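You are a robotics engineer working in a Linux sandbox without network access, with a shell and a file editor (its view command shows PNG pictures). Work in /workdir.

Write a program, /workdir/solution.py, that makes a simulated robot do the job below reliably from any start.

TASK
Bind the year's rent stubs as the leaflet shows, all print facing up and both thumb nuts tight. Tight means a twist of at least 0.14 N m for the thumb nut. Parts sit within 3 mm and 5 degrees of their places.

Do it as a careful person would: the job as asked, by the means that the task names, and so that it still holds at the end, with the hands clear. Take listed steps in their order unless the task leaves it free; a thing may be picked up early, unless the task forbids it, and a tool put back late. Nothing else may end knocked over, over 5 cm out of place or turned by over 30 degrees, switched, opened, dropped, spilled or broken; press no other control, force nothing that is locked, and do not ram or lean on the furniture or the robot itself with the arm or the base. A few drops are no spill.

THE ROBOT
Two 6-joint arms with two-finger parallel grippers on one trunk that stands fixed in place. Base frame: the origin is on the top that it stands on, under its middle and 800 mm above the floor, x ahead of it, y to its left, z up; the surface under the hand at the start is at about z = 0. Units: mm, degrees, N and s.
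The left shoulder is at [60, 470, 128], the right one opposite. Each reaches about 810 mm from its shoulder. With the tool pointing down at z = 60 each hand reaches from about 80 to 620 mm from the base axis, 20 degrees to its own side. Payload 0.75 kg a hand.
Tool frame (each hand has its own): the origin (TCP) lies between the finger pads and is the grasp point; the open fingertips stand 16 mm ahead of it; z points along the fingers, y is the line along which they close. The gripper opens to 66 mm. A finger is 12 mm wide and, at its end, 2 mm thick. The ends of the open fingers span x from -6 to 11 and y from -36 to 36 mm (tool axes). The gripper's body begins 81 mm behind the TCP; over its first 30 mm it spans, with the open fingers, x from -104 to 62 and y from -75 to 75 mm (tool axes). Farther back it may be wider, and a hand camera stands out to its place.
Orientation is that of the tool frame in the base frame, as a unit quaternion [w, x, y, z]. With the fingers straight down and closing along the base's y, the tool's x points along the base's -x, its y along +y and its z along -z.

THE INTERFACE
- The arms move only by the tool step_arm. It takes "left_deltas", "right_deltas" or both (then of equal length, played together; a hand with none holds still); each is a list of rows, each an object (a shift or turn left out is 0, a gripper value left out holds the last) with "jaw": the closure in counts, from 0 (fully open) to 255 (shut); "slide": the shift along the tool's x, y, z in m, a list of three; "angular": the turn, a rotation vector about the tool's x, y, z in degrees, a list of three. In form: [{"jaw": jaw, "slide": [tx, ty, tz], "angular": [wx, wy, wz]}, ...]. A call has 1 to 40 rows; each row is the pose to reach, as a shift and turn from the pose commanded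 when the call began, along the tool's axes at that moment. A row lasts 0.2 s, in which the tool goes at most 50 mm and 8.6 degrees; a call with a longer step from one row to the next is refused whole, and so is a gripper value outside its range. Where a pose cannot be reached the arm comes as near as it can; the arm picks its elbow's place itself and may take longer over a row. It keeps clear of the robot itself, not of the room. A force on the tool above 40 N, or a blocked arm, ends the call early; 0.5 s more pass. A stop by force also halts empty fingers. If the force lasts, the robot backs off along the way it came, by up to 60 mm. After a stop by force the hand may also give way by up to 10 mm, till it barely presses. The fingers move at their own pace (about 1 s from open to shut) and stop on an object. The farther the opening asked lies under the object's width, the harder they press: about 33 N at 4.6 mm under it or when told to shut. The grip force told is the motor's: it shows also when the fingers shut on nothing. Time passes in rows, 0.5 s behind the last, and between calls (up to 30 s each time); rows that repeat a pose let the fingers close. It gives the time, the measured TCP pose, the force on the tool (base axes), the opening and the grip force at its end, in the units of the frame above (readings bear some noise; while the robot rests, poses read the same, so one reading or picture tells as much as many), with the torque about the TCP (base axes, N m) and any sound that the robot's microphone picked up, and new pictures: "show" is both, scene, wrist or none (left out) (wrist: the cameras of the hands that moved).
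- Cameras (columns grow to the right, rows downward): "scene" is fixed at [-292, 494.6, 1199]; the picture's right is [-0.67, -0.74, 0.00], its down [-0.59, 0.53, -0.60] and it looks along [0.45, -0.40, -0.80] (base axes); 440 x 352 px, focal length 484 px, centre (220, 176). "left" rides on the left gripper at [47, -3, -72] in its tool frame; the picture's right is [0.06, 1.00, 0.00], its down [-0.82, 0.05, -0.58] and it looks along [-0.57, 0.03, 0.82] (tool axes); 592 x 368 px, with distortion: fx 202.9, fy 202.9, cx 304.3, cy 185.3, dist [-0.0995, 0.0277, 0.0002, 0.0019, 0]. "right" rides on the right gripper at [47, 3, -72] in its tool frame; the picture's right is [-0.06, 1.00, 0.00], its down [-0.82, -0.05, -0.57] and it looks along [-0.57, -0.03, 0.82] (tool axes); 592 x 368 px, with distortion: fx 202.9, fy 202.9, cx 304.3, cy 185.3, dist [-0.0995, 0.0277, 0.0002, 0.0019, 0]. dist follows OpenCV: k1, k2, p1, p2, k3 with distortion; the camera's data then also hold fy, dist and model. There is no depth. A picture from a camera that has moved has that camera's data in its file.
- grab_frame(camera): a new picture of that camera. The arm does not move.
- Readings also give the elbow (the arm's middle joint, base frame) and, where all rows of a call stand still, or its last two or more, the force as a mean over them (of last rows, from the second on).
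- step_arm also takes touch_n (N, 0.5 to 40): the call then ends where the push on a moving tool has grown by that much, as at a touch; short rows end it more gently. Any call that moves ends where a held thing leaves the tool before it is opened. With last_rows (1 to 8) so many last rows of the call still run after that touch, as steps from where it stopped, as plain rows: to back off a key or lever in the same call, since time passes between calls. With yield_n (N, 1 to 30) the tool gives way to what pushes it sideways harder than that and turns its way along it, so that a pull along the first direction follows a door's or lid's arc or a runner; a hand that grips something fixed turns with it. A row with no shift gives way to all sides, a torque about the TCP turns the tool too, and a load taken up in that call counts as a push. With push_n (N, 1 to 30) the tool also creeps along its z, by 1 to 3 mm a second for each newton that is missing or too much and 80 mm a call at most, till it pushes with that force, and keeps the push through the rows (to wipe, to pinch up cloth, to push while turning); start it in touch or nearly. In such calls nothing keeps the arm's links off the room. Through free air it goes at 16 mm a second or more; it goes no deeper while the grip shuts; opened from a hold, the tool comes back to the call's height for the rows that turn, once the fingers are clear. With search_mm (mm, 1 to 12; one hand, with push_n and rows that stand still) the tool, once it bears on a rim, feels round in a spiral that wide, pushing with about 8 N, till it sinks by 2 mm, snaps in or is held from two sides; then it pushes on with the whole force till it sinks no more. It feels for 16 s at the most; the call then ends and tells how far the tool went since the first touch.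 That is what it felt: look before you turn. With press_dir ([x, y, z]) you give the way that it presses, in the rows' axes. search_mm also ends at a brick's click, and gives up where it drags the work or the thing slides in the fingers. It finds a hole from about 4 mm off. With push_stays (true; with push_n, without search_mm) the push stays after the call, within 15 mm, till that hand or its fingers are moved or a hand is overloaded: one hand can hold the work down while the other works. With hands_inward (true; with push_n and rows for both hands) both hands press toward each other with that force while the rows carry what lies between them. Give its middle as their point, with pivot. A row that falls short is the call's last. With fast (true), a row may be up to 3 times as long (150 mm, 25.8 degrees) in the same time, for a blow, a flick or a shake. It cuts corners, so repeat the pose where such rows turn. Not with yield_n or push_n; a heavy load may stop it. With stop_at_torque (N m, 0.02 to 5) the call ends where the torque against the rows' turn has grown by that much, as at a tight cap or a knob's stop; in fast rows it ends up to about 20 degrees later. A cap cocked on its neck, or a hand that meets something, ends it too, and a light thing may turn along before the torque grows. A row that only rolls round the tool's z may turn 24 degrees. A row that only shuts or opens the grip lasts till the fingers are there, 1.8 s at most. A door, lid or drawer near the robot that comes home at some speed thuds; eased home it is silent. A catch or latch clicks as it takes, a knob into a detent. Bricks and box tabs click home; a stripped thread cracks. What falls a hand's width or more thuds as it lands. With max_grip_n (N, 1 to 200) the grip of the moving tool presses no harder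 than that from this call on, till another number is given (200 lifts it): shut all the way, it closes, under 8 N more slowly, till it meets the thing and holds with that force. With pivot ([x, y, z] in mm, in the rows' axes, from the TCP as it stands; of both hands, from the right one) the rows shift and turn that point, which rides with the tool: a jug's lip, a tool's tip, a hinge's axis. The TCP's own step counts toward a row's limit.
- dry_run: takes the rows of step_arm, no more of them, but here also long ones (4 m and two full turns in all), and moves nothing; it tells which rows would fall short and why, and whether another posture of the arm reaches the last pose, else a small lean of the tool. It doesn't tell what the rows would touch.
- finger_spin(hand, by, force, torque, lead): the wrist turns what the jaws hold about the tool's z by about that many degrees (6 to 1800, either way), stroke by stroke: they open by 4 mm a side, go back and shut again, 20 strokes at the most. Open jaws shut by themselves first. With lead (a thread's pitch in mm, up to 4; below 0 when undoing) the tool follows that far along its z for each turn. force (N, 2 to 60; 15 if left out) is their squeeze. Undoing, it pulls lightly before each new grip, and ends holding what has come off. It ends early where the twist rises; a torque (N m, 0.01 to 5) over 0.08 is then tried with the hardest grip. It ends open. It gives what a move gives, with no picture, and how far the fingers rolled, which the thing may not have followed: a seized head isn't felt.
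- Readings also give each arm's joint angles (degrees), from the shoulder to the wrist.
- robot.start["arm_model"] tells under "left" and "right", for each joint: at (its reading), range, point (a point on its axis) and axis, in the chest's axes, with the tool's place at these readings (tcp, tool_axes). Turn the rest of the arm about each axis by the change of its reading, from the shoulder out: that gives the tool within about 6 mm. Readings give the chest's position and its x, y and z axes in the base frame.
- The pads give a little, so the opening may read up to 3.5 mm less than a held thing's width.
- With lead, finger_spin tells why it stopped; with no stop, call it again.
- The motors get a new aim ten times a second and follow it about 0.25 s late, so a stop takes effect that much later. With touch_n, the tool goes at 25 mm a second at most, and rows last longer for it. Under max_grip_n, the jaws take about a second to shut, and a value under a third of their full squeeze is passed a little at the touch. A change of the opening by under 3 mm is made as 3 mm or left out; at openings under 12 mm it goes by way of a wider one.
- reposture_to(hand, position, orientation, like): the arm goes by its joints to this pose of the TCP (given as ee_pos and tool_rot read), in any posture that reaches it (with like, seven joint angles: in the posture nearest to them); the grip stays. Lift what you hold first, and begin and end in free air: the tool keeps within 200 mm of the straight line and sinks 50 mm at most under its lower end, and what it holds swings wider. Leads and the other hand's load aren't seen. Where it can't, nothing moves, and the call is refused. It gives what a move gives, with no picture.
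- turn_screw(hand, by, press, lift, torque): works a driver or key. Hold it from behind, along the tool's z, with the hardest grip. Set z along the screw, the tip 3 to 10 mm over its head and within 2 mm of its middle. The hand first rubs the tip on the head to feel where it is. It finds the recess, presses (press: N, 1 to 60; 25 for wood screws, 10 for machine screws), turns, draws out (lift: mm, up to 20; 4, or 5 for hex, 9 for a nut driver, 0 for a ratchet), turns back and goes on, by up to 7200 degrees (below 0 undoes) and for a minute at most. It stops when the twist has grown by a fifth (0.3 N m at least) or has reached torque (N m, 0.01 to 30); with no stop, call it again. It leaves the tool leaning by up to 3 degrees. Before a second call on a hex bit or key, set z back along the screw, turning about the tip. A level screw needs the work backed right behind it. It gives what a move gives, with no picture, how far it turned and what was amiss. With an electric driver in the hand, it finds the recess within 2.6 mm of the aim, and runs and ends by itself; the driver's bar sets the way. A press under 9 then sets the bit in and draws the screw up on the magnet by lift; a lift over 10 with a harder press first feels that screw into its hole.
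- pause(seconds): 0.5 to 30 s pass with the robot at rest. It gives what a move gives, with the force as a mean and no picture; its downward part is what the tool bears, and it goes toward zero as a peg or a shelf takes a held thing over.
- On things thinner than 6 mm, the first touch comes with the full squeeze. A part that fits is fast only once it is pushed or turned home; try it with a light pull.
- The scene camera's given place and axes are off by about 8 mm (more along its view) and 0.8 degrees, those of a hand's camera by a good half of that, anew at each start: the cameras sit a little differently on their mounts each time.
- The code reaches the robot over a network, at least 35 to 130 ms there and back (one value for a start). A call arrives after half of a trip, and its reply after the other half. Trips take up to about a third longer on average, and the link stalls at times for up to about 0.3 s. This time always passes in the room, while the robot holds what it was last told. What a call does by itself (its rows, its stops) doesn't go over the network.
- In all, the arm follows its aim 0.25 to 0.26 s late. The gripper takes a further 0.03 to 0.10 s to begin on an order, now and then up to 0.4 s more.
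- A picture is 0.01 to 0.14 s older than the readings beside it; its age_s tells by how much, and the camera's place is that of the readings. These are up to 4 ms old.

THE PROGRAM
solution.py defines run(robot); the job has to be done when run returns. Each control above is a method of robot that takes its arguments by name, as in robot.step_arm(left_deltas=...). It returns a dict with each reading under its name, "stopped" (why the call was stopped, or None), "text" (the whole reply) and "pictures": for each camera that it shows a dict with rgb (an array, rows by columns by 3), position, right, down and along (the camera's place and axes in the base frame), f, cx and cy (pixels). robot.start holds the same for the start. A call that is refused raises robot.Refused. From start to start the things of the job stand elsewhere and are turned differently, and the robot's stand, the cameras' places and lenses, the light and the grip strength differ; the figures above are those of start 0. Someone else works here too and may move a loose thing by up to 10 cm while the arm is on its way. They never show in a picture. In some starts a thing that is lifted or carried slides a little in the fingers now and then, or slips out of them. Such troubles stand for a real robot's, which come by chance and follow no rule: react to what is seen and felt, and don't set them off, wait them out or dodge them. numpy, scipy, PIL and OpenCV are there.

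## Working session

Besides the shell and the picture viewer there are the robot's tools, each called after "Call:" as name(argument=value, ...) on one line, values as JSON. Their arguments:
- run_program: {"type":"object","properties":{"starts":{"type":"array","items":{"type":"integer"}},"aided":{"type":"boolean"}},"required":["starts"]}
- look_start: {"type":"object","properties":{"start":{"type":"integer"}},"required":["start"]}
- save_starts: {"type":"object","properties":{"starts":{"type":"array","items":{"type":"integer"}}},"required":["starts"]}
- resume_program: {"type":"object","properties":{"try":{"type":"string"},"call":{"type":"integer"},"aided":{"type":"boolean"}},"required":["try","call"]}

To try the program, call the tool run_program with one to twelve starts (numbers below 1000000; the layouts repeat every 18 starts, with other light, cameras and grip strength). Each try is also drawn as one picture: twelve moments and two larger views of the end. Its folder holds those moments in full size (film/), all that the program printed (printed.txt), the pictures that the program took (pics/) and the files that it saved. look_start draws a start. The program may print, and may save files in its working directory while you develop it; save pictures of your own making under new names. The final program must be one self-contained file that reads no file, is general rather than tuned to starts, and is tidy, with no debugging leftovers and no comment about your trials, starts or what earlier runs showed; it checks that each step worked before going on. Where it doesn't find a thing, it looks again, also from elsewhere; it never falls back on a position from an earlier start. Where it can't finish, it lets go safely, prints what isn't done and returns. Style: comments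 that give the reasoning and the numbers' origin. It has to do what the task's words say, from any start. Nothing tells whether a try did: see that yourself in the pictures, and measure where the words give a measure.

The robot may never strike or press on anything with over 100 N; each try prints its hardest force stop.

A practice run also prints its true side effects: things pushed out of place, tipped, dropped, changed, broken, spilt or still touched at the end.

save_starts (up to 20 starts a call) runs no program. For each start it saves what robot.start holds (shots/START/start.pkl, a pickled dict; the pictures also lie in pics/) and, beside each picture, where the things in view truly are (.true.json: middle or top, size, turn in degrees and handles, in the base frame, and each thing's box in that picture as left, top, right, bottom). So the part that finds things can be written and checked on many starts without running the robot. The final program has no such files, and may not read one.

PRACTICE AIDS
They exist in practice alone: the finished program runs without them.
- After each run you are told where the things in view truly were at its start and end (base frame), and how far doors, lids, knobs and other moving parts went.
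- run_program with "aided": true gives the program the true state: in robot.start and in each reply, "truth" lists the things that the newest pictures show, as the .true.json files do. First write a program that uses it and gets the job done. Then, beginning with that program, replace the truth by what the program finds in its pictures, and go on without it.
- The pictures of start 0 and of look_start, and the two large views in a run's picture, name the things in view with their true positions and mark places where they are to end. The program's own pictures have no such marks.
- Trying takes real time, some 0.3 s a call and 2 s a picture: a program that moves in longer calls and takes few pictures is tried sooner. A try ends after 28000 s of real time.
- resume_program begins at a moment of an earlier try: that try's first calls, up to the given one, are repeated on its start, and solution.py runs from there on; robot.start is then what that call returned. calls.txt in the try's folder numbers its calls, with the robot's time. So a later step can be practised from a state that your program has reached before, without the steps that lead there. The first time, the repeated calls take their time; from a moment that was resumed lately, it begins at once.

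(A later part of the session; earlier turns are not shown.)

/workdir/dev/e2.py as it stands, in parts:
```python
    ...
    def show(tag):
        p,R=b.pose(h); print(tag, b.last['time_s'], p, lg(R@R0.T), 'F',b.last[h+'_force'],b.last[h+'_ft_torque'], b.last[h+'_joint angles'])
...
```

View /tmp/m.png

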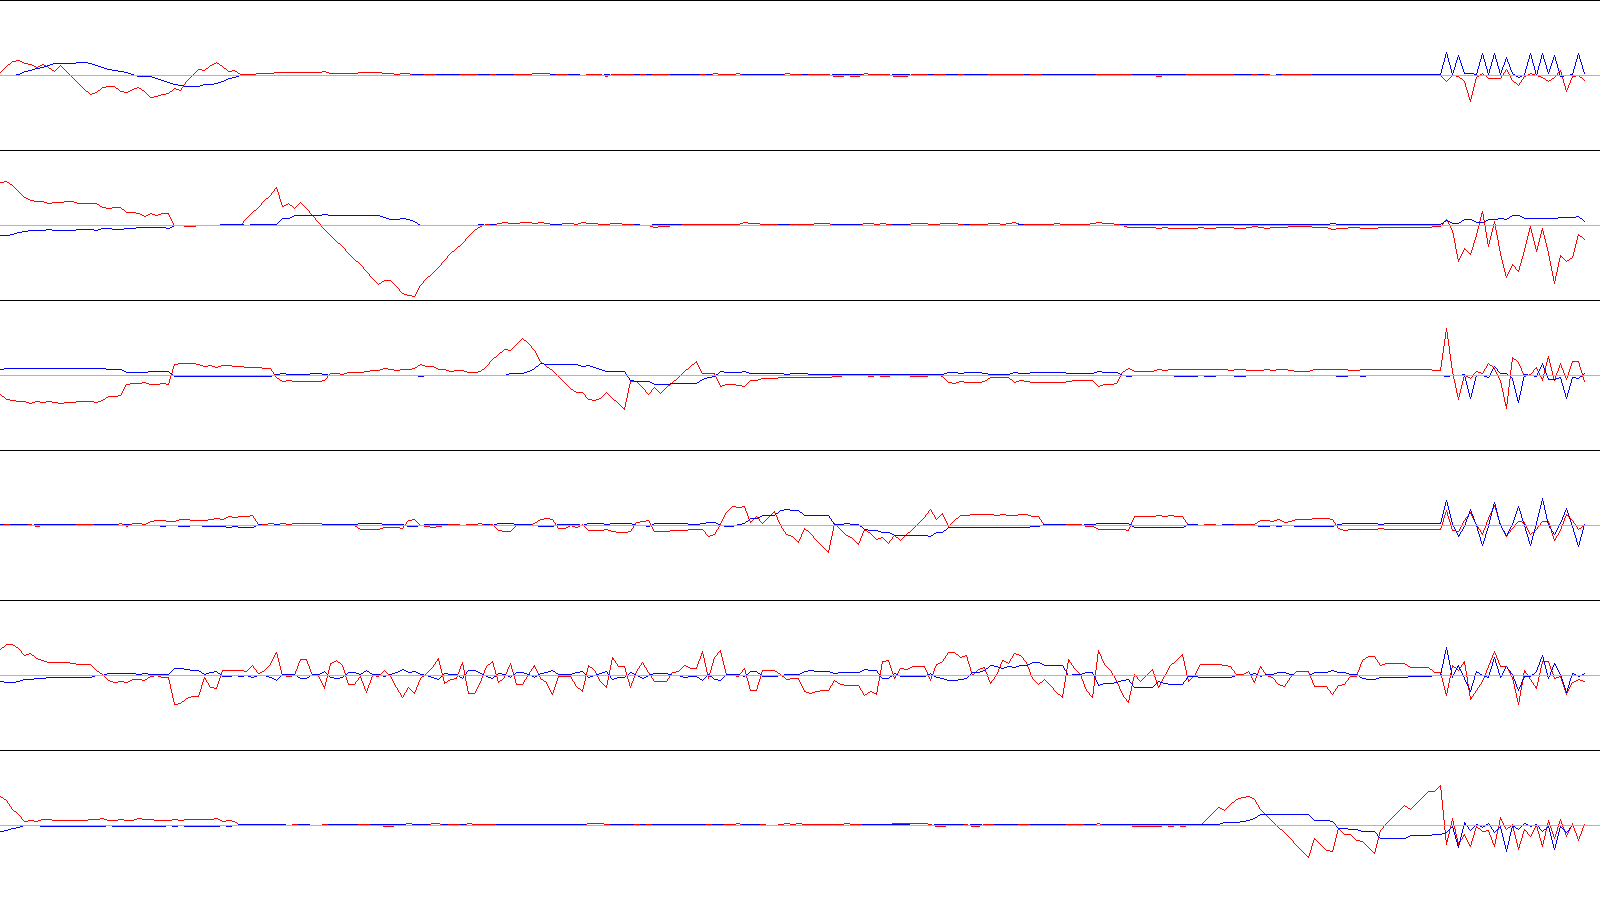

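```bash
mkdir -p /workdir/src && cd /workdir/src && cat > a_head.py <<'EOF'
"""Binds the year's rent stubs."""

from dataclasses import dataclass

import cv2
import numpy as np
from numpy.linalg import inv, norm
from scipy.optimize import least_squares
from scipy.spatial.transform import Rotation


class Stuck(Exception):
    """A step has failed for good; the message says which."""


# ---------------------------------------------------------------- geometry
# Poses are 4 x 4 matrices. Lengths are in mm and angles in degrees.

def pose(shift=(0, 0, 0), turn=(0, 0, 0)):
    result = np.eye(4)
    result[:3, :3] = cv2.Rodrigues(np.radians(np.array(turn, float)))[0]
    result[:3, 3] = shift
    return result


def turn_of(frame):
    """The rotation vector of a pose."""
    return Rotation.from_matrix(frame[:3, :3]).as_rotvec(degrees=True)


def gap(start, end):
    """Shift and turn from one pose to another, in the base's axes."""
    return np.r_[end[:3, 3] - start[:3, 3], turn_of(end[:3, :3] @ start[:3, :3].T)]


def nudged(frame, shift=(0, 0, 0), turn=(0, 0, 0)):
    """A pose shifted, and turned about its own origin, in the base's axes."""
    result = pose(turn=turn) @ frame
    result[:3, 3] = frame[:3, 3] + shift
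    return result


def level(x, y, z, yaw):
    return pose((x, y, z), (0, 0, yaw))


def yaw_of(frame):
    return np.degrees(np.arctan2(frame[1, 0], frame[0, 0]))


def wrapped(angle):
    return (angle + 180) % 360 - 180


def carry(frame, points):
    return np.asarray(points, float) @ frame[:3, :3].T + frame[:3, 3]


def unit(vectors):
    return vectors / (norm(vectors, axis=-1, keepdims=True) + 1e-12)


def box(frame, low, high):
    """A box as a solid: rows [n, d] such that n.p + d <= 0 holds inside."""
    return np.c_[np.r_[np.eye(3), -np.eye(3)], np.r_[np.negative(high), low]] @ inv(frame)


DOWN = pose(turn=(0, 180, 0))   # the tool pointing down, seen from a level frame
HALF_TURN = pose(turn=(0, 0, 180))

EOF
cat > b_things.py <<'EOF'

# -------------------------------------------------------------- the things
# Sizes were measured in the hand cameras' pictures. A thing's frame lies in the
# middle of its top face, x along it, y toward its holes.

WOOD, GREY, PINK, MAROON, YELLOW, BRASS, GREEN, BLUE = range(8)

BOARD_TOP = 8.0
POST_TOP = 75.0
POST_X, POST_Y = 40.0, 15.0     # posts and holes lie at (+-POST_X, POST_Y)


@dataclass(eq=False)
class Thing:
    name: str
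    colour: int
    size: tuple                 # length, width, thickness
    top: float                  # height of its top face where it is laid out
    side: int                   # laid out left (1) or right (-1) of the binder
    label: tuple = None         # white label: x from, x to, y from, y to
    tab: tuple = None           # index tab, likewise
    pose: np.ndarray = None     # where it was last seen

    @property
    def outline(self):
        length, width, _ = self.size
        return -length / 2, length / 2, -width / 2, width / 2

    @property
    def round(self):
        return self.size[0] == self.size[1]

    def corners(self):
        x0, x1, y0, y1 = self.outline
        return np.array([(x, y, 0) for x in (x0, x1) for y in (y0, y1)])

    def solid(self, frame, margin):
        length, width, thickness = self.size
        return box(frame, np.array([-length / 2, -width / 2, -thickness]) - margin,
                   np.array([length / 2, width / 2, 0]) + margin)

    def colours_at(self, x, y):
        """Its look from above, with a rim of wood; -1 where anything may show."""
        def outside(rect):
            return np.max([rect[0] - x, x - rect[1], rect[2] - y, y - rect[3]], axis=0)
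        away = np.hypot(x, y) - self.size[0] / 2 if self.round else outside(self.outline)
        if self.tab:
            away = np.minimum(away, outside(self.tab))
        # Seen at a slant, the side faces cover the ground next to the outline.
        skirt = self.size[2] / 2
        colours = np.where((away > skirt) & (away < skirt + 8), WOOD, -1)
        colours[away <= 0] = self.colour
        if self.label:
            colours[outside(self.label) <= 0] = GREY
        return colours

    def edges(self, eye):
        """Points where its colour ends as seen from eye, and the outward normals."""
        if self.round:
            angles = np.radians(np.arange(0, 360, 10))
            normals = np.c_[np.cos(angles), np.sin(angles), 0 * angles]
            points = normals * self.size[0] / 2
        else:
            points, normals = border(self.outline)
        if self.tab:
            clear = (normals[:, 0] < 1) | (points[:, 1] < self.tab[2] - 2) | (points[:, 1] > self.tab[3] + 2)
            tab_points, tab_normals = border(self.tab)
            free = tab_normals[:, 0] > -1
            points, normals = np.r_[points[clear], tab_points[free]], np.r_[normals[clear], tab_normals[free]]
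        # A side that faces the eye has the same colour and ends at its lower edge.
        points[((eye - points) * normals).sum(1) > 0, 2] = -self.size[2]
        if self.label:
            label_points, label_normals = border(self.label)
            points, normals = np.r_[points, label_points], np.r_[normals, -label_normals]
        return points, normals


def border(rect):
    """Points round a rectangle, clear of its blurred corners, and their outward normals."""
    x0, x1, y0, y1 = rect
    xs, ys = (np.linspace(a + 2.5, b - 2.5, int((b - a) / 3)) for a, b in ((x0, x1), (y0, y1)))
    rows = [(x, y, 0, 0, n, 0) for y, n in ((y0, -1), (y1, 1)) for x in xs]
    rows += [(x, y, 0, n, 0, 0) for x, n in ((x0, -1), (x1, 1)) for y in ys]
    return np.hsplit(np.array(rows, float), 2)


def leaflet_order():
    """What goes over the posts, from the bottom up, as the leaflet shows it."""
    parts = []
    for i, (name, colour) in enumerate((("pink", PINK), ("yellow", YELLOW), ("green", GREEN), ("blue", BLUE))):
        parts.append(Thing(name + " stub block", colour, (120, 52, 10.7), 18.7, 1, label=(-54, 54, -23, 7)))
        parts.append(Thing(name + " divider", colour, (120, 52, 1.4), 16.3, -1,
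                           tab=(60, 69, 13 * i - 26, 13 * i - 13)))
    parts.append(Thing("cover", MAROON, (120, 52, 2.8), 17.7, -1, label=(-39, 39, -21.5, 3)))
    parts.append(Thing("clamp bar", GREY, (112, 14, 4), 19.0, 1))
    return parts

EOF
cat > c_arm.py <<'EOF'

# ----------------------------------------------------------------- the arms

JOINTS = [0, 1, 3, 4, 5, 6]     # the third of the seven readings is no joint
OPENING = 66.0
FINGERTIP = 16.0                # from the TCP along the tool

# How the true arm differs from its readings, and how much to expect of each: joint
# offsets, sag per unit of lever, shift of its foot, shift and turn of its camera.
OFFSETS, SAG, FOOT, LENS_SHIFT, LENS_TURN = np.split(np.arange(19), [6, 10, 13, 16])
FAULT_SPREAD = np.r_[1.5, 1.5, 1.5, 3, 3, 4, [0.1] * 4, [6] * 3, [5] * 3, [0.5] * 3]

# Friction keeps a joint still till its aim is this far from it (degrees, measured by
# stepping each joint to and fro); gravity shifts that band by DROOP.
PLAY = np.array([0.22, 0.65, 0.45, 0.1, 0.12, 0.38])
DROOP = np.array([0, -0.7, 0, 0, -0.3, 0])


class Arm:
    """One arm, steered by the true pose of its tool rather than by its readings."""

    def __init__(self, robot, name):
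        self.robot, self.name = robot, name
        self.side = 1 if name == "left" else -1
        start, model = robot.start, robot.start["arm_model"][name]
        chest = pose(start["chest position"])
        chest[:3, :3] = Rotation.from_matrix(np.transpose(start["chest axes"])).as_matrix()
        self.rest = np.array(model["at"])[JOINTS]
        self.limits = np.array(model["range"])[JOINTS]
        self.pivots = carry(chest, model["point"])[JOINTS]
        self.axes = unit(np.array(model["axis"])[JOINTS]) @ chest[:3, :3].T
        self.rest_tool = chest @ pose(model["tcp"], turn_of(np.transpose(model["tool_axes"])))
        shot = start["pictures"][name]
        lens_axes = np.transpose([shot["right"], shot["down"], shot["along"]])
        self.lens = inv(self.rest_tool) @ pose(shot["position"], turn_of(lens_axes))
        self.faults = np.zeros(len(FAULT_SPREAD))
        self.lead = np.array([DROOP - PLAY, DROOP + PLAY])    # aim less reading, going down and up
        self.held = self.grip = None                          # a thing and its pose in the tool
        self.read(start)
        self.aim = self.q + DROOP

    def read(self, reply):
        """Joint angles come rounded to 0.1 degree, a millimetre at the tool; the pose refines them."""
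        q = np.array(reply[self.name + "_joint angles"])[JOINTS]
        w, x, y, z = reply[self.name + "_tool_rot"]
        told = pose(reply[self.name + "_ee_pos"], Rotation.from_quat([x, y, z, w]).as_rotvec(degrees=True))
        tool, jacobian = self.chain(q)
        self.q = q + np.linalg.solve(jacobian.T @ jacobian + np.eye(6), jacobian.T @ gap(tool, told))
        self.width = reply[self.name + "_width"]

    def chain(self, q):
        """The tool of a faultless arm, and its shift and turn per degree of each joint."""
        frame, axes, pivots = np.eye(4), [], []
        for axis, pivot, angle in zip(self.axes, self.pivots, q - self.rest):
            axes.append(frame[:3, :3] @ axis)
            pivots.append(carry(frame, pivot))
            joint = pose(turn=axis * angle)
            joint[:3, 3] = pivot - joint[:3, :3] @ pivot
            frame = frame @ joint
        tool = frame @ self.rest_tool
        return tool, np.c_[np.radians(np.cross(axes, tool[:3, 3] - pivots)), axes].T

    def true_chain(self, q):
        bent = q + self.faults[OFFSETS]
        bent[1:5] += self.faults[SAG] * self.chain(q)[1][2, 1:5]
        tool, jacobian = self.chain(bent)
        return nudged(tool, self.faults[FOOT]), jacobian

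    @property
    def tool(self):
        return self.true_chain(self.q)[0]

    @property
    def mount(self):
        return nudged(self.lens, self.faults[LENS_SHIFT], self.faults[LENS_TURN])

    def joints_for(self, target, q):
        """The readings, near q, at which the tool truly is at target."""
        for _ in range(25):
            tool, jacobian = self.true_chain(q)
            step = np.linalg.solve(jacobian.T @ jacobian + 1e-4 * np.eye(6), jacobian.T @ gap(tool, target))
            q = q + step / max(1, abs(step).max() / 20)
            if abs(step).max() < 0.02:
                break
        return q

    def call(self, control, **arguments):
        reply = getattr(self.robot, control)(**arguments)
        self.read(reply)
        return reply

    def step(self, rows, **options):
        return self.call("step_arm", **{self.name + "_deltas": rows}, **options)

    def path(self, targets, pace):
        """Joint angles along straight lines through the targets, about pace mm apart."""
        path, start = [self.q], self.tool
        for target in targets:
            # Roll and tilt are blended apart, so that the roll goes the way the wrist allows.
            change = inv(start) @ target
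            roll = np.degrees(np.arctan2(change[1, 0] - change[0, 1], change[0, 0] + change[1, 1]))
            tilt = turn_of(change @ pose(turn=(0, 0, -roll)))
            shift = target[:3, 3] - start[:3, 3]
            unrolled = self.joints_for(nudged(start @ pose(turn=tilt), shift), path[-1])[5]
            sense = np.sign(self.axes[5] @ self.rest_tool[:3, 2])
            roll = sense * (wrapped(unrolled + sense * roll) - unrolled)
            count = int(max(norm(shift), 4.5 * np.hypot(norm(tilt), roll)) / pace) + 1
            shares = np.arange(1, count + 1) / count
            if count > 1 and target is targets[-1]:     # ease in, or the joints overshoot
                shares = np.r_[shares[:-1], 1 - 0.4 / count, 1 - 0.1 / count, 1]
            for share in shares:
                frame = start @ pose(turn=share * tilt) @ pose(turn=(0, 0, share * roll))
                path.append(self.joints_for(nudged(frame, share * shift), path[-1]))
            start = target
        return np.array(path)

    def move(self, *targets, pace=30, opening=None):
        """Goes through the targets, aiming each joint ahead by its play."""
        path, aims = self.path(targets, pace), []
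        sense, turned_at = np.zeros(6), path[0]
        for q in path[1:]:
            # A joint that need not move is aimed at the middle of its play, where it keeps still.
            moved = abs(q - turned_at) > 0.03
            sense, turned_at = np.where(moved, np.sign(q - turned_at), sense), np.where(moved, q, turned_at)
            aim = q + self.lead.mean(0) + sense * np.ptp(self.lead, axis=0) / 2
            last = aims[-1] if aims else self.aim
            stride = gap(self.chain(last)[0], self.chain(aim)[0])
            pieces = int(max(norm(stride[:3]) / 48, norm(stride[3:]) / 8.3)) + 1    # a row's limits
            aims += list(np.linspace(last, aim, pieces + 1)[1:])
        for first in range(0, len(aims), 40):
            origin, rows = inv(self.chain(self.aim)[0]), []
            for self.aim in aims[first:first + 40]:
                change = origin @ self.chain(self.aim)[0]
                rows.append({"slide": list(change[:3, 3] / 1000), "angular": list(turn_of(change))})
            if opening is not None:
                rows[0]["jaw"] = jaw_for(opening)
            if self.step(rows)["stopped"]:
                self.aim = self.q + self.lead.mean(0)
                return False
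        # What each joint still lacks teaches the play on that side; a large lack is a contact.
        lack = np.clip(path[-1] - self.q, -0.6, 0.6)
        self.lead += 0.35 * lack * np.array([np.where(sense < 0, 1, 0.3), np.where(sense > 0, 1, 0.3)])
        return True

    def settle(self, target, within, tries=4):
        """Moves to target and repeats till the tool is within so many mm."""
        for _ in range(tries):
            if not self.move(target):
                return False
            error = gap(self.tool, target)
            if norm(error[:3]) < within and norm(error[3:]) < within:
                return True
        return False

    def set_fingers(self, opening, **options):
        self.step([{"jaw": jaw_for(opening)}], **options)

    def look(self):
        return View(self, self.robot.grab_frame(camera=self.name)["pictures"][self.name])


def jaw_for(opening):
    return int(round(255 * (1 - min(opening, OPENING) / OPENING)))

EOF
cat > d_vision.py <<'EOF'

# ------------------------------------------------------------------- seeing

def classify(rgb, light):
    """The colour name of each pixel. Ratios of the channels don't change in shadow.

    Typical (log R/G, log B/G): wood (0.21, -0.27), paper and steel (0.02, -0.04), pink (0.42, 0.07),
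    maroon (0.55, 0.04), yellow (0.09, -0.7), brass (0.28, -1.15), green (-0.31, -0.33), blue
    (-0.25, 0.22). The limits lie between them. Maroon is also less than half as bright as pink.
    """
    red, green, blue = np.moveaxis(np.log(rgb + np.float32(2)), -1, 0)
    a, b = red - green, blue - green
    colours = np.full(a.shape, WOOD, np.int8)
    colours[(a - b < 0.22) & (abs(a) < 0.15) & (b < 0.15)] = GREY
    reddish = (a + 0.9 * b > 0.25) & (a > 0.2)
    colours[reddish] = PINK
    colours[reddish & (green - np.log(light) < 3 * (a - 0.49) - 0.55)] = MAROON
    yellowish = (b + 1.3 * a < -0.25) & (b < -0.35) & (a > -0.1)
    colours[yellowish] = YELLOW
    colours[yellowish & (a - 0.2 * b > 0.37)] = BRASS
    colours[(a < -0.12) & (b < -0.12)] = GREEN
    colours[(a < -0.1) & (b > 0.1)] = BLUE
    return colours


class View:
    """A hand camera's picture with the place that it was taken from."""

    def __init__(self, arm, shot):
        self.arm, self.q, self.width = arm, arm.q, arm.width
        self.rgb = np.ascontiguousarray(shot["rgb"])
        self.focal = np.array([shot["f"], shot["fy"]])
        self.centre = np.array([shot["cx"], shot["cy"]])
        self.distortion = shot["dist"]
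        # The upper third of the picture is free of the fingers and mostly shows wood.
        self.light = np.percentile(self.rgb[:len(self.rgb) // 3:4, ::4, 1], 60)
        self.place()

    def place(self):
        self.tool = self.arm.true_chain(self.q)[0]
        self.camera = self.tool @ self.arm.mount
        # Each finger is a wedge that widens by about 0.4 mm per mm from its tip; 2 mm are added.
        inner = self.width / 2
        self.solids = [np.array([(0, -s, 0, inner - 1.5), (0, s, 0.42, -inner - 11), (1, 0, 0.46, -16),
                                 (-1, 0, 0.36, -14), (0, 0, 1, -FINGERTIP - 2)]) @ inv(self.tool)
                       for s in (1, -1)]
        self.solids = [np.r_[solid, np.array([(1, 0, 0, -34)]) @ inv(self.tool)] for solid in self.solids]

    def pixels(self, points):
        ray = carry(inv(self.camera), points)
        depth = np.maximum(ray[..., 2], 1)
        x, y = np.clip(ray[..., 0] / depth, -3, 3), np.clip(ray[..., 1] / depth, -3, 3)
        k1, k2, p1, p2, _ = self.distortion
        r2 = x * x + y * y
        gain = 1 + k1 * r2 + k2 * r2 * r2 + 2 * p1 * y + 2 * p2 * x
        return np.stack([x * gain + p2 * r2, y * gain + p1 * r2], -1) * self.focal + self.centre

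    def sees(self, points):
        """Which points lie in the picture with none of the known solids in the way."""
        pixels, eye = self.pixels(points), self.camera[:3, 3]
        seen = ((pixels > 3) & (pixels < np.array(self.rgb.shape[1::-1]) - 4)).all(-1)
        for solid in self.solids:
            slope = (points - eye) @ solid[:, :3].T + 1e-9
            cut = -(solid[:, :3] @ eye + solid[:, 3]) / slope
            seen &= np.where(slope < 0, cut, 0).max(-1).clip(0) >= np.where(slope > 0, cut, 1).min(-1).clip(None, 1)
        return seen

    def sample(self, pixels):
        grid = pixels.reshape(len(pixels), -1, 2).astype(np.float32)
        values = cv2.remap(self.rgb, grid, None, cv2.INTER_LINEAR, borderMode=cv2.BORDER_REPLICATE)
        return values.reshape(pixels.shape[:-1] + (3,)).astype(np.float32)

    def search(self, thing, around, reach, yaws):
        """The level pose, at the height of around, whose look matches best, and the match (up to 1)."""
        cell = 2.0
        half = int((norm(thing.size[:2]) / 2 + 18) / cell)
        span = half + int(reach / cell)
        x, y = np.meshgrid(*[cell * np.arange(-span, span + 1)] * 2)
        ground = np.stack([x, y, 0 * x], -1) + around
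        colours = classify(cv2.GaussianBlur(self.sample(self.pixels(ground)), (3, 3), 0.6), self.light)
        seen = self.sees(ground)
        names = sorted({WOOD, thing.colour} | ({GREY} if thing.label else set()))
        signs = np.stack([np.where(colours == name, 1, -1) * seen for name in names], -1).astype(np.float32)
        x, y = np.meshgrid(*[cell * np.arange(-half, half + 1)] * 2)
        best = (None, -1)
        for yaw in yaws:
            cos, sin = np.cos(np.radians(yaw)), np.sin(np.radians(yaw))
            look = thing.colours_at(cos * x + sin * y, cos * y - sin * x)
            shares = np.stack([(look == name) / (look == name).sum() for name in names], -1)
            # Each colour counts for where it belongs and against where another does.
            weights = (len(names) * shares - shares.sum(-1, keepdims=True)) / (2 * len(names) * (len(names) - 1))
            _, match, _, at = cv2.minMaxLoc(cv2.matchTemplate(signs, weights.astype(np.float32), cv2.TM_CCORR))
            if match > best[1]:
                best = (level(*ground[at[1] + half, at[0] + half], yaw), match)
        return best

    def trace(self, thing, frame, reach):
        """Seeks the thing's edges within reach pixels of where frame puts them.

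        Gives the points of the thing that should show, where each was found (NaN if not) and the
        edge's normal in the picture.
        """
        points, normals = thing.edges(carry(inv(frame), self.camera[:3, 3]))
        seen = self.sees(carry(frame, points))
        points, normals = points[seen], normals[seen]
        if not len(points):
            return points, points[:, :2], points[:, :2]
        at = self.pixels(carry(frame, points))
        along = unit(self.pixels(carry(frame, points + np.cross((0, 0, 0.1), normals))) - at)
        across = along[:, ::-1] * (-1, 1)
        steps = np.arange(-reach - 4, reach + 4.1, 0.5)
        profile = self.sample(at[:, None, None] + steps[:, None, None] * across[:, None, None]
                              + np.arange(-1.5, 2)[:, None] * along[:, None, None]).mean(2)
        kin = next((pair for pair in ((PINK, MAROON), (YELLOW, BRASS)) if thing.colour in pair), thing.colour)
        inside = np.isin(classify(profile, self.light), kin)
        windows = np.lib.stride_tricks.sliding_window_view(inside, 17, axis=1)
        score = windows[..., 3:8].mean(-1) - windows[..., 9:14].mean(-1) - 0.1 * abs(steps[8:-8]) / reach
        first = score.argmax(1)
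        # The blur mixes the two colours in proportion to light, not to pixel values. The outer
        # colour's own direction is left out, so that a shadow on it doesn't shift the edge.
        light = (profile[np.arange(len(at))[:, None], first[:, None] + np.arange(17)] / 255) ** 2.2
        inner, outer = light[:, 1:4].mean(1), unit(light[:, -4:-1].mean(1))
        key = inner - outer * (inner * outer).sum(1, keepdims=True)
        share = (light[:, 3:-3] * key[:, None]).sum(2) / ((inner * key).sum(1, keepdims=True) + 1e-9)
        offset = steps[first + 8] + (share.clip(-0.2, 1.2).sum(1) - 5.5) / 2
        offset[score.max(1) < 0.6] = np.nan
        return points, at + offset[:, None] * across, across

    def fit(self, thing, guess, spread, reaches=(7, 4, 2)):
        """The pose near guess that puts the thing's edges on the picture's, and the share of them found.

        spread is how far guess may be off: mm along, and degrees about, the thing's own axes.
        """
        change, spread, share = np.zeros(6), np.array(spread, float), 0
        for reach in reaches:
            points, found, across = self.trace(thing, guess @ pose(change[:3], change[3:]), reach)
            good = np.isfinite(found[:, 0])
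            if good.sum() < 10:
                return guess, 0

            def misses(c):
                at = self.pixels(carry(guess @ pose(c[:3], c[3:]), points[good]))
                return ((at - found[good]) * across[good]).sum(1)
            for _ in range(4):
                miss = misses(change)
                slopes = np.transpose([(misses(change + d) - miss) / 0.01 for d in 0.01 * np.eye(6)])
                weighted = slopes.T / (1 + (miss / (0.3 * reach)) ** 2)
                change = change - np.linalg.solve(weighted @ slopes + np.diag(spread ** -2),
                                                  weighted @ miss + change / spread ** 2)
            share = (abs(misses(change)) < 1).sum() / len(points)
        return guess @ pose(change[:3], change[3:]), share


def calibrate(arms, sightings):
    """Finds the arms' faults and the things' places that explain all sightings together.

    A sighting is a view, a thing, points of that thing and the pixels where they showed.
    """
    things = list(dict.fromkeys(thing for _, thing, _, _ in sightings))
    views = list(dict.fromkeys(view for view, _, _, _ in sightings))
    count = len(arms) * len(FAULT_SPREAD)

    def misses(values):
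        for arm, faults in zip(arms, values[:count].reshape(len(arms), -1)):
            arm.faults = faults * FAULT_SPREAD
        for thing, (x, y, yaw) in zip(things, values[count:].reshape(-1, 3)):
            thing.pose = level(x, y, thing.top, yaw)
        for view in views:
            view.place()
        errors = np.concatenate([(view.pixels(carry(thing.pose, points)) - pixels).ravel()
                                 for view, thing, points, pixels in sightings]) / 0.5
        # Beyond a pixel an error counts ever less: the thing may have been moved meanwhile.
        return np.r_[errors / (1 + errors ** 2 / 4) ** 0.3, values[:count]]

    start = np.r_[np.concatenate([arm.faults / FAULT_SPREAD for arm in arms]),
                  np.ravel([(*thing.pose[:2, 3], yaw_of(thing.pose)) for thing in things])]
    return np.median(abs(misses(least_squares(misses, start, x_scale="jac", ftol=1e-3, max_nfev=25).x))) * 0.5

EOF
cat > e_job.py <<'EOF'

# ------------------------------------------------------------------ the job

ALL_YAWS = np.arange(0, 360, 6)


class Job:
    def __init__(self, robot):
        self.arms = [Arm(robot, "left"), Arm(robot, "right")]
        self.back = Thing("binder back", MAROON, (150, 68, 4.4), 4.4, 0)
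        self.parts = leaflet_order()
        self.nuts = [Thing("thumb nut", BRASS, (22, 22, 14), 22.0, 1) for _ in range(2)]

    def sight(self, view, things):
        sightings = []
        for thing in things:
            if thing.pose is None:
                if thing.side == -view.arm.side:
                    continue
                guess, match = view.search(thing, (300, 260 * thing.side, thing.top), 190, ALL_YAWS)
            elif view.sees(carry(thing.pose, thing.corners())).sum() >= 3:
                guess, match = view.search(thing, thing.pose[:3, 3], 60, yaw_of(thing.pose) + np.arange(-16, 17, 4))
            else:
                continue
            if match < (0.7 if thing.pose is None else 0.55):
                continue
            frame, share = view.fit(thing, guess, (5, 5, 8, 3, 3, 4))
            points = thing.corners()[view.sees(carry(frame, thing.corners()))]
            if share > 0.6 and len(points) >= 3:
                sightings.append((view, thing, points, view.pixels(carry(frame, points))))
                if thing.pose is None:
                    thing.pose = guess
        return sightings

    def survey(self):
        marks = [self.back] + self.parts[:-1]
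        views = []
        for arm in self.arms:
            arm.move(level(260, 260 * arm.side, 260, 0) @ DOWN)
        for arm in self.arms:
            s = arm.side

            def visit(x, y, z, yaw, tilt=(0, 0, 0)):
                arm.move(nudged(level(x, y, z, yaw) @ DOWN, turn=tilt))
                views.append(arm.look())
                self.sight(views[-1], [thing for thing in marks if thing.pose is None])
            visit(210, 190 * s, 250, 0)
            visit(335, 200 * s, 250, 0)
            visit(320, 130 * s, 290, 0, (0, -25, 0))
            x, y = np.mean([t.pose[:2, 3] for t in marks if t.side == s and t.pose is not None], axis=0)
            visit(x - 20, y + 50 * s, 160, 0, (25 * s, 0, 0))
            visit(x - 20, y - 50 * s, 160, 0, (-25 * s, 0, 0))
            visit(x - 30, y + 20 * s, 170, 80 * s)
            visit(x - 50, y, 90, 0)
            visit(x - 30, y - 20 * s, 170, -90 * s)
            visit(x - 50, y - 20 * s, 130, -90 * s, (40 * s, 0, 0))
            visit(220, 40 * s, 170, -90 * s)
            arm.move(level(220, 300 * s, 200, -90 * s) @ DOWN)
        self.views = views
        for _ in range(2):
            error = calibrate(self.arms, [one for view in views for one in self.sight(view, marks)])
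            print(error)


def run(robot):
    job = Job(robot)
    job.survey()
EOF
cat > ../dev/dbg.py <<'EOF'


# ======================= development only =======================
import pickle, time, traceback
np.set_printoptions(precision=2, suppress=True, linewidth=200)
cv2.setNumThreads(1)
LOG = []
def _pack(rep):
    rep = dict(rep)
    rep['pictures'] = {k: dict(v, rgb=cv2.imencode('.png', v['rgb'])[1]) for k, v in (rep.get('pictures') or {}).items()}
    return rep
class Spy:
    def __init__(s, robot):
        s.r = robot; s.start = robot.start; s.Refused = robot.Refused; LOG.append(('start', {}, _pack(robot.start)))
    def __getattr__(s, name):
        def f(**kw):
            rep = getattr(s.r, name)(**kw); LOG.append((name, kw, _pack(rep))); return rep
        return f
_run = run
def run(robot):
    try:
        _run(Spy(robot))
    finally:
        pickle.dump(LOG, open('log.pkl', 'wb')); print('cpu', time.process_time())
EOF
cat > ../mk.sh <<'EOF'
#!/bin/bash
# builds dev/sol.py (clean) and solution.py (with dev/dbg.py unless "final")
cd /workdir; cat src/[a-z]_*.py > dev/sol.py
if [ "$1" = final ]; then cp dev/sol.py solution.py; else cat dev/sol.py dev/dbg.py $1 > solution.py; fi
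python -m py_compile solution.py
EOF
chmod +x ../mk.sh; ../mk.sh; python -c "import scipy,numpy,cv2,sys;print(scipy.__version__,numpy.__version__,cv2.__version__,sys.version)"
```

```text
1.16.1 2.3.5 4.12.0 3.13.15 (main, Aug  5 2026, 12:25:43) [GCC 15.3.0]
```

Call:
run_program(starts=[0,14,9,5], aided=true)

```text
start 0: the program ran to its end; ended at 71 s after 44 calls; force stops 0; side effects: none; picture: runs/011_start0/film.png
truly, at the start (base frame, mm): binder back middle [264.0, -3.0, 37.0], turned -99.0 degrees; stub block middle [391.0, 313.0, 14.0], turned -89.0 degrees; divider middle [358.0, -339.0, 16.0], turned -96.0 degrees; stub block middle [309.0, 176.0, 14.0], turned -89.0 degrees; divider middle [290.0, -195.0, 16.0], turned -96.0 degrees; stub block middle [392.0, 177.0, 14.0], turned -89.0 degrees; divider middle [373.0, -204.0, 16.0], turned -96.0 degrees; stub block middle [308.0, 312.0, 14.0], turned -89.0 degrees; divider middle [276.0, -330.0, 16.0], turned -96.0 degrees; binder cover middle [208.0, -181.0, 17.0], turned -96.0 degrees; clamp bar middle [225.0, 312.0, 17.0], turned -89.0 degrees; thumb nut middle [223.0, 225.0, 15.0], turned 172.0 degrees; thumb nut middle [226.0, 157.0, 15.0], turned -89.0 degrees; divider board middle [283.0, -260.0, 8.0], turned -96.0 degrees; stub board middle [308.0, 242.0, 8.0], turned -89.0 degrees; binder leaflet middle [631.0, -6.0, 268.0], turned -89.0 degrees
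truly, at the end (base frame, mm): binder back middle [264.0, -3.0, 37.0], turned -99.0 degrees; stub block middle [391.0, 313.0, 14.0], turned -89.0 degrees; divider middle [358.0, -339.0, 16.0], turned -96.0 degrees; stub block middle [309.0, 176.0, 14.0], turned -89.0 degrees; divider middle [290.0, -195.0, 16.0], turned -96.0 degrees; stub block middle [392.0, 177.0, 14.0], turned -89.0 degrees; divider middle [373.0, -204.0, 16.0], turned -96.0 degrees; stub block middle [308.0, 312.0, 14.0], turned -89.0 degrees; divider middle [276.0, -330.0, 16.0], turned -96.0 degrees; binder cover middle [208.0, -181.0, 17.0], turned -96.0 degrees; clamp bar middle [225.0, 312.0, 17.0], turned -89.0 degrees; thumb nut middle [223.0, 225.0, 15.0], turned 172.0 degrees; thumb nut middle [226.0, 157.0, 15.0], turned -89.0 degrees; divider board middle [283.0, -260.0, 8.0], turned -96.0 degrees; stub board middle [308.0, 242.0, 8.0], turned -89.0 degrees; receipt pad middle [265.0, -571.0, 3.0], turned -86.0 degrees
truly, parts that move: punch waste drawer slides from 0 (shut) to 120 (open) mm: 0 at the start, 0 to 0 on the way, 0 at the end; postage label printer print button slides from 0 (shut) to 2 (open) mm: -0 at the start, -0 to -0 on the way, -0 at the end
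0.25107956482118293
0.22347091816909365
cpu 20.403658076

start 14: the program ran to its end; ended at 70 s after 44 calls; force stops 0; side effects: none; picture: runs/011_start14/film.png
truly, at the start (base frame, mm): binder back middle [334.0, 11.0, 37.0], turned 49.0 degrees; stub block middle [351.0, 329.0, 14.0], turned -81.0 degrees; divider middle [454.0, -307.0, 16.0], turned -80.0 degrees; stub block middle [290.0, 182.0, 14.0], turned -81.0 degrees; divider middle [349.0, -187.0, 16.0], turned -80.0 degrees; stub block middle [372.0, 195.0, 14.0], turned -81.0 degrees; divider middle [431.0, -173.0, 16.0], turned -80.0 degrees; stub block middle [269.0, 316.0, 14.0], turned -81.0 degrees; divider middle [372.0, -321.0, 16.0], turned -80.0 degrees; binder cover middle [266.0, -196.0, 17.0], turned -80.0 degrees; clamp bar middle [187.0, 303.0, 17.0], turned -81.0 degrees; thumb nut middle [203.0, 204.0, 15.0], turned -81.0 degrees; thumb nut middle [216.0, 166.0, 15.0], turned -1.0 degrees; divider board middle [360.0, -251.0, 8.0], turned -80.0 degrees; stub board middle [280.0, 247.0, 8.0], turned -81.0 degrees; binder leaflet middle [580.0, 46.0, 268.0], turned -80.0 degrees
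truly, at the end (base frame, mm): binder back middle [334.0, 11.0, 37.0], turned 49.0 degrees; stub block middle [351.0, 329.0, 14.0], turned -81.0 degrees; divider middle [454.0, -307.0, 16.0], turned -80.0 degrees; stub block middle [290.0, 182.0, 14.0], turned -81.0 degrees; divider middle [349.0, -187.0, 16.0], turned -80.0 degrees; stub block middle [372.0, 195.0, 14.0], turned -81.0 degrees; divider middle [431.0, -173.0, 16.0], turned -80.0 degrees; stub block middle [269.0, 316.0, 14.0], turned -81.0 degrees; divider middle [372.0, -321.0, 16.0], turned -80.0 degrees; binder cover middle [266.0, -196.0, 17.0], turned -80.0 degrees; clamp bar middle [187.0, 303.0, 17.0], turned -81.0 degrees; thumb nut middle [203.0, 204.0, 15.0], turned -81.0 degrees; thumb nut middle [216.0, 166.0, 15.0], turned -1.0 degrees; stub board middle [280.0, 247.0, 8.0], turned -81.0 degrees; divider board middle [360.0, -251.0, 8.0], turned -80.0 degrees; top left bench drawer middle [177.0, 339.0, -148.0], slid to 0.0 (shut 0.0, open 450.0)
truly, parts that move: punch waste drawer slides from 0 (shut) to 120 (open) mm: 0 at the start, 0 to 0 on the way, 0 at the end; top left bench drawer slides from 0 (shut) to 450 (open) mm: 0 at the start, 0 to 0 on the way, 0 at the end; postage label printer print button slides from 0 (shut) to 2 (open) mm: -0 at the start, -0 to -0 on the way, -0 at the end
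0.22713005107796996
0.20043128758566842
cpu 19.797884025

start 9: the program ran to its end; ended at 69 s after 44 calls; force stops 0; side effects: none; picture: runs/011_start9/film.png
truly, at the start (base frame, mm): binder back middle [309.0, -13.0, 37.0], turned -34.0 degrees; stub block middle [431.0, 287.0, 14.0], turned -93.0 degrees; divider middle [398.0, -362.0, 16.0], turned -97.0 degrees; stub block middle [339.0, 156.0, 14.0], turned -93.0 degrees; divider middle [332.0, -217.0, 16.0], turned -97.0 degrees; stub block middle [422.0, 151.0, 14.0], turned -93.0 degrees; divider middle [415.0, -227.0, 16.0], turned -97.0 degrees; stub block middle [348.0, 292.0, 14.0], turned -93.0 degrees; divider middle [316.0, -352.0, 16.0], turned -97.0 degrees; binder cover middle [250.0, -203.0, 17.0], turned -97.0 degrees; clamp bar middle [265.0, 297.0, 17.0], turned -93.0 degrees; thumb nut middle [259.0, 197.0, 15.0], turned -93.0 degrees; thumb nut middle [275.0, 128.0, 15.0], turned -120.0 degrees; divider board middle [324.0, -282.0, 8.0], turned -97.0 degrees; stub board middle [343.0, 222.0, 8.0], turned -93.0 degrees; binder leaflet middle [621.0, -12.0, 268.0], turned -94.0 degrees
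truly, at the end (base frame, mm): binder back middle [309.0, -13.0, 37.0], turned -34.0 degrees; stub block middle [431.0, 287.0, 14.0], turned -93.0 degrees; divider middle [398.0, -362.0, 16.0], turned -97.0 degrees; stub block middle [339.0, 156.0, 14.0], turned -93.0 degrees; divider middle [332.0, -217.0, 16.0], turned -97.0 degrees; stub block middle [422.0, 151.0, 14.0], turned -93.0 degrees; divider middle [415.0, -227.0, 16.0], turned -97.0 degrees; stub block middle [348.0, 292.0, 14.0], turned -93.0 degrees; divider middle [316.0, -352.0, 16.0], turned -97.0 degrees; binder cover middle [250.0, -203.0, 17.0], turned -97.0 degrees; clamp bar middle [265.0, 297.0, 17.0], turned -93.0 degrees; thumb nut middle [259.0, 197.0, 15.0], turned -93.0 degrees; thumb nut middle [275.0, 128.0, 15.0], turned -120.0 degrees; divider board middle [324.0, -282.0, 8.0], turned -97.0 degrees; stub board middle [343.0, 222.0, 8.0], turned -93.0 degrees; receipt pad middle [242.0, -586.0, 3.0], turned -90.0 degrees
truly, parts that move: postage label printer print button slides from 0 (shut) to 2 (open) mm: -0 at the start, -0 to -0 on the way, -0 at the end; top left bench drawer slides from 0 (shut) to 450 (open) mm: 0 at the start, 0 to 0 on the way, 0 at the end
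0.23825329007667218
0.23490950331345417
cpu 20.156800618

start 5: the program ran to its end; ended at 69 s after 44 calls; force stops 0; side effects: none; picture: runs/011_start5/film.png
truly, at the start (base frame, mm): binder back middle [281.0, 8.0, 37.0], turned 154.0 degrees; stub block middle [380.0, 332.0, 14.0], turned -88.0 degrees; divider middle [416.0, -287.0, 16.0], turned -82.0 degrees; stub block middle [301.0, 193.0, 14.0], turned -88.0 degrees; divider middle [315.0, -164.0, 16.0], turned -82.0 degrees; stub block middle [384.0, 196.0, 14.0], turned -88.0 degrees; divider middle [397.0, -152.0, 16.0], turned -82.0 degrees; stub block middle [293.0, 374.0, 14.0], turned -68.0 degrees; divider middle [334.0, -299.0, 16.0], turned -82.0 degrees; binder cover middle [232.0, -171.0, 17.0], turned -82.0 degrees; clamp bar middle [214.0, 326.0, 17.0], turned -88.0 degrees; thumb nut middle [217.0, 226.0, 15.0], turned -88.0 degrees; thumb nut middle [224.0, 184.0, 15.0], turned 56.0 degrees; stub board middle [299.0, 259.0, 8.0], turned -88.0 degrees; divider board middle [324.0, -229.0, 8.0], turned -82.0 degrees; binder leaflet middle [626.0, 46.0, 268.0], turned -92.0 degrees
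truly, at the end (base frame, mm): binder back middle [281.0, 8.0, 37.0], turned 154.0 degrees; stub block middle [380.0, 332.0, 14.0], turned -88.0 degrees; divider middle [416.0, -287.0, 16.0], turned -82.0 degrees; stub block middle [301.0, 193.0, 14.0], turned -88.0 degrees; divider middle [315.0, -164.0, 16.0], turned -82.0 degrees; stub block middle [384.0, 196.0, 14.0], turned -88.0 degrees; divider middle [397.0, -152.0, 16.0], turned -82.0 degrees; stub block middle [293.0, 374.0, 14.0], turned -68.0 degrees; divider middle [334.0, -299.0, 16.0], turned -82.0 degrees; binder cover middle [232.0, -171.0, 17.0], turned -82.0 degrees; clamp bar middle [214.0, 326.0, 17.0], turned -88.0 degrees; thumb nut middle [217.0, 226.0, 15.0], turned -88.0 degrees; thumb nut middle [224.0, 184.0, 15.0], turned 56.0 degrees; stub board middle [299.0, 259.0, 8.0], turned -88.0 degrees; divider board middle [324.0, -229.0, 8.0], turned -82.0 degrees; receipt pad middle [272.0, -555.0, 3.0], turned -85.0 degrees
truly, parts that move: postage label printer print button slides from 0 (shut) to 2 (open) mm: -0 at the start, -0 to -0 on the way, -0 at the end; punch waste drawer slides from 0 (shut) to 120 (open) mm: 0 at the start, 0 to 0 on the way, 0 at the end; top left bench drawer slides from 0 (shut) to 450 (open) mm: 0 at the start, 0 to 0 on the way, 0 at the end
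0.24635989627926458
0.22187243939258233
cpu 21.007993842
```

```bash
cd /workdir
cat > dev/rp.py <<'EOF'
import sys,pickle,time; sys.path.insert(0,'/workdir/dev')
import numpy as np, cv2
import sol
from sol import *
np.set_printoptions(precision=2, suppress=True, linewidth=200)
def unpack(rep):
    rep=dict(rep); rep['pictures']={k:dict(v,rgb=cv2.imdecode(v['rgb'],1)) for k,v in rep['pictures'].items()}; return rep
class End(BaseException): pass
class Fake:
    class Refused(Exception): pass
    def __init__(s,run):
        s.L=pickle.load(open(f'/workdir/runs/{run}/log.pkl','rb')); s.start=unpack(s.L[0][2]); s.i=0
    def __getattr__(s,name):
        def f(**kw):
            s.i+=1
            if s.i>=len(s.L) or s.L[s.i][0]!=name: raise End()
            return unpack(s.L[s.i][2])
        return f
def load_views(run):
    r=Fake(run); job=Job(r); views=[]
    for n,kw,rep in r.L[1:]:
        if n=='grab_frame':
            arm=[a for a in job.arms if a.name==kw['camera']][0]; views.append(View(arm,unpack(rep)['pictures'][arm.name]))
        else:
            for a in job.arms: a.read(rep)
    return r,job,views
def overlay(view,items,sc=2,reach=2):
    im=cv2.resize(view.rgb,None,fx=sc,fy=sc,interpolation=cv2.INTER_CUBIC)
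    P=lambda u:tuple(((u+.5)*sc-.5).round().astype(int).tolist())
    for thing,frame in items:
        pts,found,_=view.trace(thing,frame,reach)
        for u,f in zip(view.pixels(carry(frame,pts)),found):
            cv2.circle(im,P(u),1,(0,255,255),-1)
            if np.isfinite(f[0]): cv2.circle(im,P(f),1,(255,0,0),-1)
    return im
def grid(ims,cols,out='/tmp/m.png'):
    H=max(i.shape[0] for i in ims); W=max(i.shape[1] for i in ims)
    m=np.zeros((H*((len(ims)+cols-1)//cols),W*cols,3),np.uint8)
    for k,i in enumerate(ims): m[k//cols*H:k//cols*H+i.shape[0],k%cols*W:k%cols*W+i.shape[1]]=i
    cv2.imwrite(out,m[...,::-1])
PAL=np.array([(150,120,80),(255,255,255),(255,130,180),(110,0,30),(255,255,0),(255,130,0),(0,200,0),(0,80,255)],np.uint8)
EOF
cat > dev/t.py <<'EOF'
from rp import *
import json,glob
for run in sys.argv[1:]:
    r,job,views=load_views(run); marks=[job.back]+job.parts[:-1]
    t=time.time(); S=[s for v in views for s in job.sight(v,marks)]; t1=time.time(); e=calibrate(job.arms,S)
    print(run,len(S),e,'t %.1f %.1f'%(t1-t,time.time()-t1),[sum(s[0] is v for s in S) for v in views])
    for a in job.arms:
        mx=np.max([v.rgb for v in views if v.arm is a],0).mean(2); mn=np.median([v.rgb for v in views if v.arm is a],0).mean(2)
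        v=[v for v in views if v.arm is a][0]
        # finger inner edges on the plane z=10, x=-2
        ys=np.arange(20,40,.05); o=[]
        for sg in (-1,1):
            pr=cv2.remap(mn.astype(np.float32),v.pixels(carry(v.tool,np.c_[0*ys,sg*ys,0*ys+16]))[None].astype(np.float32),None,1)[0]
            o.append(sg*ys[np.argmax(pr<(pr[:60].mean()+pr[-30:].mean())/2)])
        xs=np.arange(20,-5,-.05)
        for sg in (-1,1):
            pr=cv2.remap(mn.astype(np.float32),v.pixels(carry(v.tool,np.c_[xs,0*xs+sg*38,0*xs+16]))[None].astype(np.float32),None,1)[0]
            o.append(xs[np.argmax(pr<(pr[:60].mean()+pr[-30:].mean())/2)])
        print('  ',a.faults,'fingers',np.array(o))
    print('  ',[(t.name[:3]+t.name[-3:],*np.round([*t.pose[:2,3],yaw_of(t.pose)]).astype(int).tolist()) for t in marks])
grid([overlay(v,[(t,t.pose) for t in marks],1) for v in views[:9]],3)
EOF
cd dev; python t.py 011_start{0,14,9,5}
```

```text
011_start0 47 0.2532818512938845 t 6.7 4.6 [3, 4, 2, 1, 1, 1, 2, 3, 3, 1, 4, 4, 3, 1, 3, 2, 1, 4, 2, 2]
   [ 0.03  1.2  -0.91 -0.    0.59  4.41  0.15 -0.    0.02 -0.01 -0.95  4.3   0.33 -6.12  0.96  1.4  -0.65  0.34 -0.07] fingers [-32.5   32.85   7.65   7.65]
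   [-0.95  1.32 -0.09  3.58 -0.75  4.58  0.11 -0.    0.05  0.    0.96 -4.3   3.35  5.53 -1.19 -1.84 -0.19 -0.32  0.08] fingers [-33.05  33.35   7.4    6.95]
   [('binack', 265, 0, 81), ('pinock', 394, 317, -90), ('pinder', 361, -334, -96), ('yelock', 311, 179, -90), ('yelder', 293, -190, -96), ('greock', 396, 180, -90), ('greder', 375, -198, -96), ('bluock', 310, 316, -89), ('bluder', 278, -325, -96), ('covver', 210, -180, -96)]
011_start14 50 0.20408344737031034 t 7.4 4.2 [3, 5, 2, 1, 2, 2, 2, 3, 3, 1, 2, 5, 5, 1, 2, 2, 1, 4, 2, 2]
   [ 0.33  1.93 -0.72  0.07 -1.21  3.28  0.14  0.    0.02 -0.02 -1.19  4.92  4.46 -1.76  2.98 -1.53  0.32 -0.1  -0.07] fingers [-32.35  33.65   7.6    7.5 ]
   [-0.89  0.44 -0.06  2.63 -0.39 -2.66  0.05  0.02  0.04 -0.02  1.19 -4.92 -0.14  4.57  3.53 -4.69  0.2   0.36 -0.07] fingers [-33.    33.3    7.     7.15]
   [('binack', 338, 10, 49), ('pinock', 357, 331, -81), ('pinder', 457, -305, -80), ('yelock', 295, 183, -81), ('yelder', 352, -185, -80), ('greock', 379, 195, -81), ('greder', 434, -171, -80), ('bluock', 274, 318, -81), ('bluder', 375, -319, -80), ('covver', 270, -199, -80)]
011_start9 51 0.22143251083339627 t 7.0 6.0 [3, 5, 2, 1, 1, 1, 1, 3, 3, 0, 3, 6, 4, 2, 3, 2, 3, 4, 3, 1]
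   [ 0.65  1.2  -0.4  -3.25  1.01  2.51  0.04  0.04  0.08  0.05 -0.11  1.04  1.7   0.93  7.68 -0.54  0.09 -0.03 -0.1 ] fingers [-32.9   33.8    6.8    6.65]
   [ 0.54  0.91 -0.32 -0.76 -0.64 -4.6   0.11 -0.01 -0.   -0.03  0.11 -1.04  0.91 -1.94  5.24 -1.6  -0.07  0.07 -0.12] fingers [-33.05  32.9    7.85   8.  ]
   [('binack', 311, -11, 146), ('pinock', 432, 293, -93), ('pinder', 402, -357, -97), ('yelock', 340, 160, -93), ('yelder', 335, -212, -97), ('greock', 425, 156, -93), ('greder', 418, -222, -97), ('bluock', 348, 298, -93), ('bluder', 319, -347, -97), ('covver', 252, -202, -97)]
011_start5 47 0.21723668918869649 t 8.5 3.5 [2, 4, 2, 1, 1, 2, 2, 3, 2, 1, 4, 4, 3, 1, 4, 1, 1, 4, 2, 3]
   [ 0.57  2.01 -1.22 -1.66 -0.95  1.48  0.16 -0.01  0.03  0.04 -0.95  2.18  1.92  3.08  0.02 -8.19  0.13  0.28 -0.03] fingers [-32.3   33.95   7.     8.  ]
   [-0.42  0.87 -0.5   0.64 -0.36  1.08  0.06  0.01  0.08  0.03  0.96 -2.18  0.24 -3.57  0.94  4.46 -0.26 -0.25  0.01] fingers [-33.25  34.     6.95   7.9 ]
   [('binack', 287, 7, 154), ('pinock', 389, 334, -89), ('pinder', 421, -285, -82), ('yelock', 309, 194, -88), ('yelder', 320, -161, -82), ('greock', 394, 196, -88), ('greder', 402, -150, -82), ('bluock', 301, 377, -68), ('bluder', 338, -296, -82), ('covver', 237, -172, -82)]
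```

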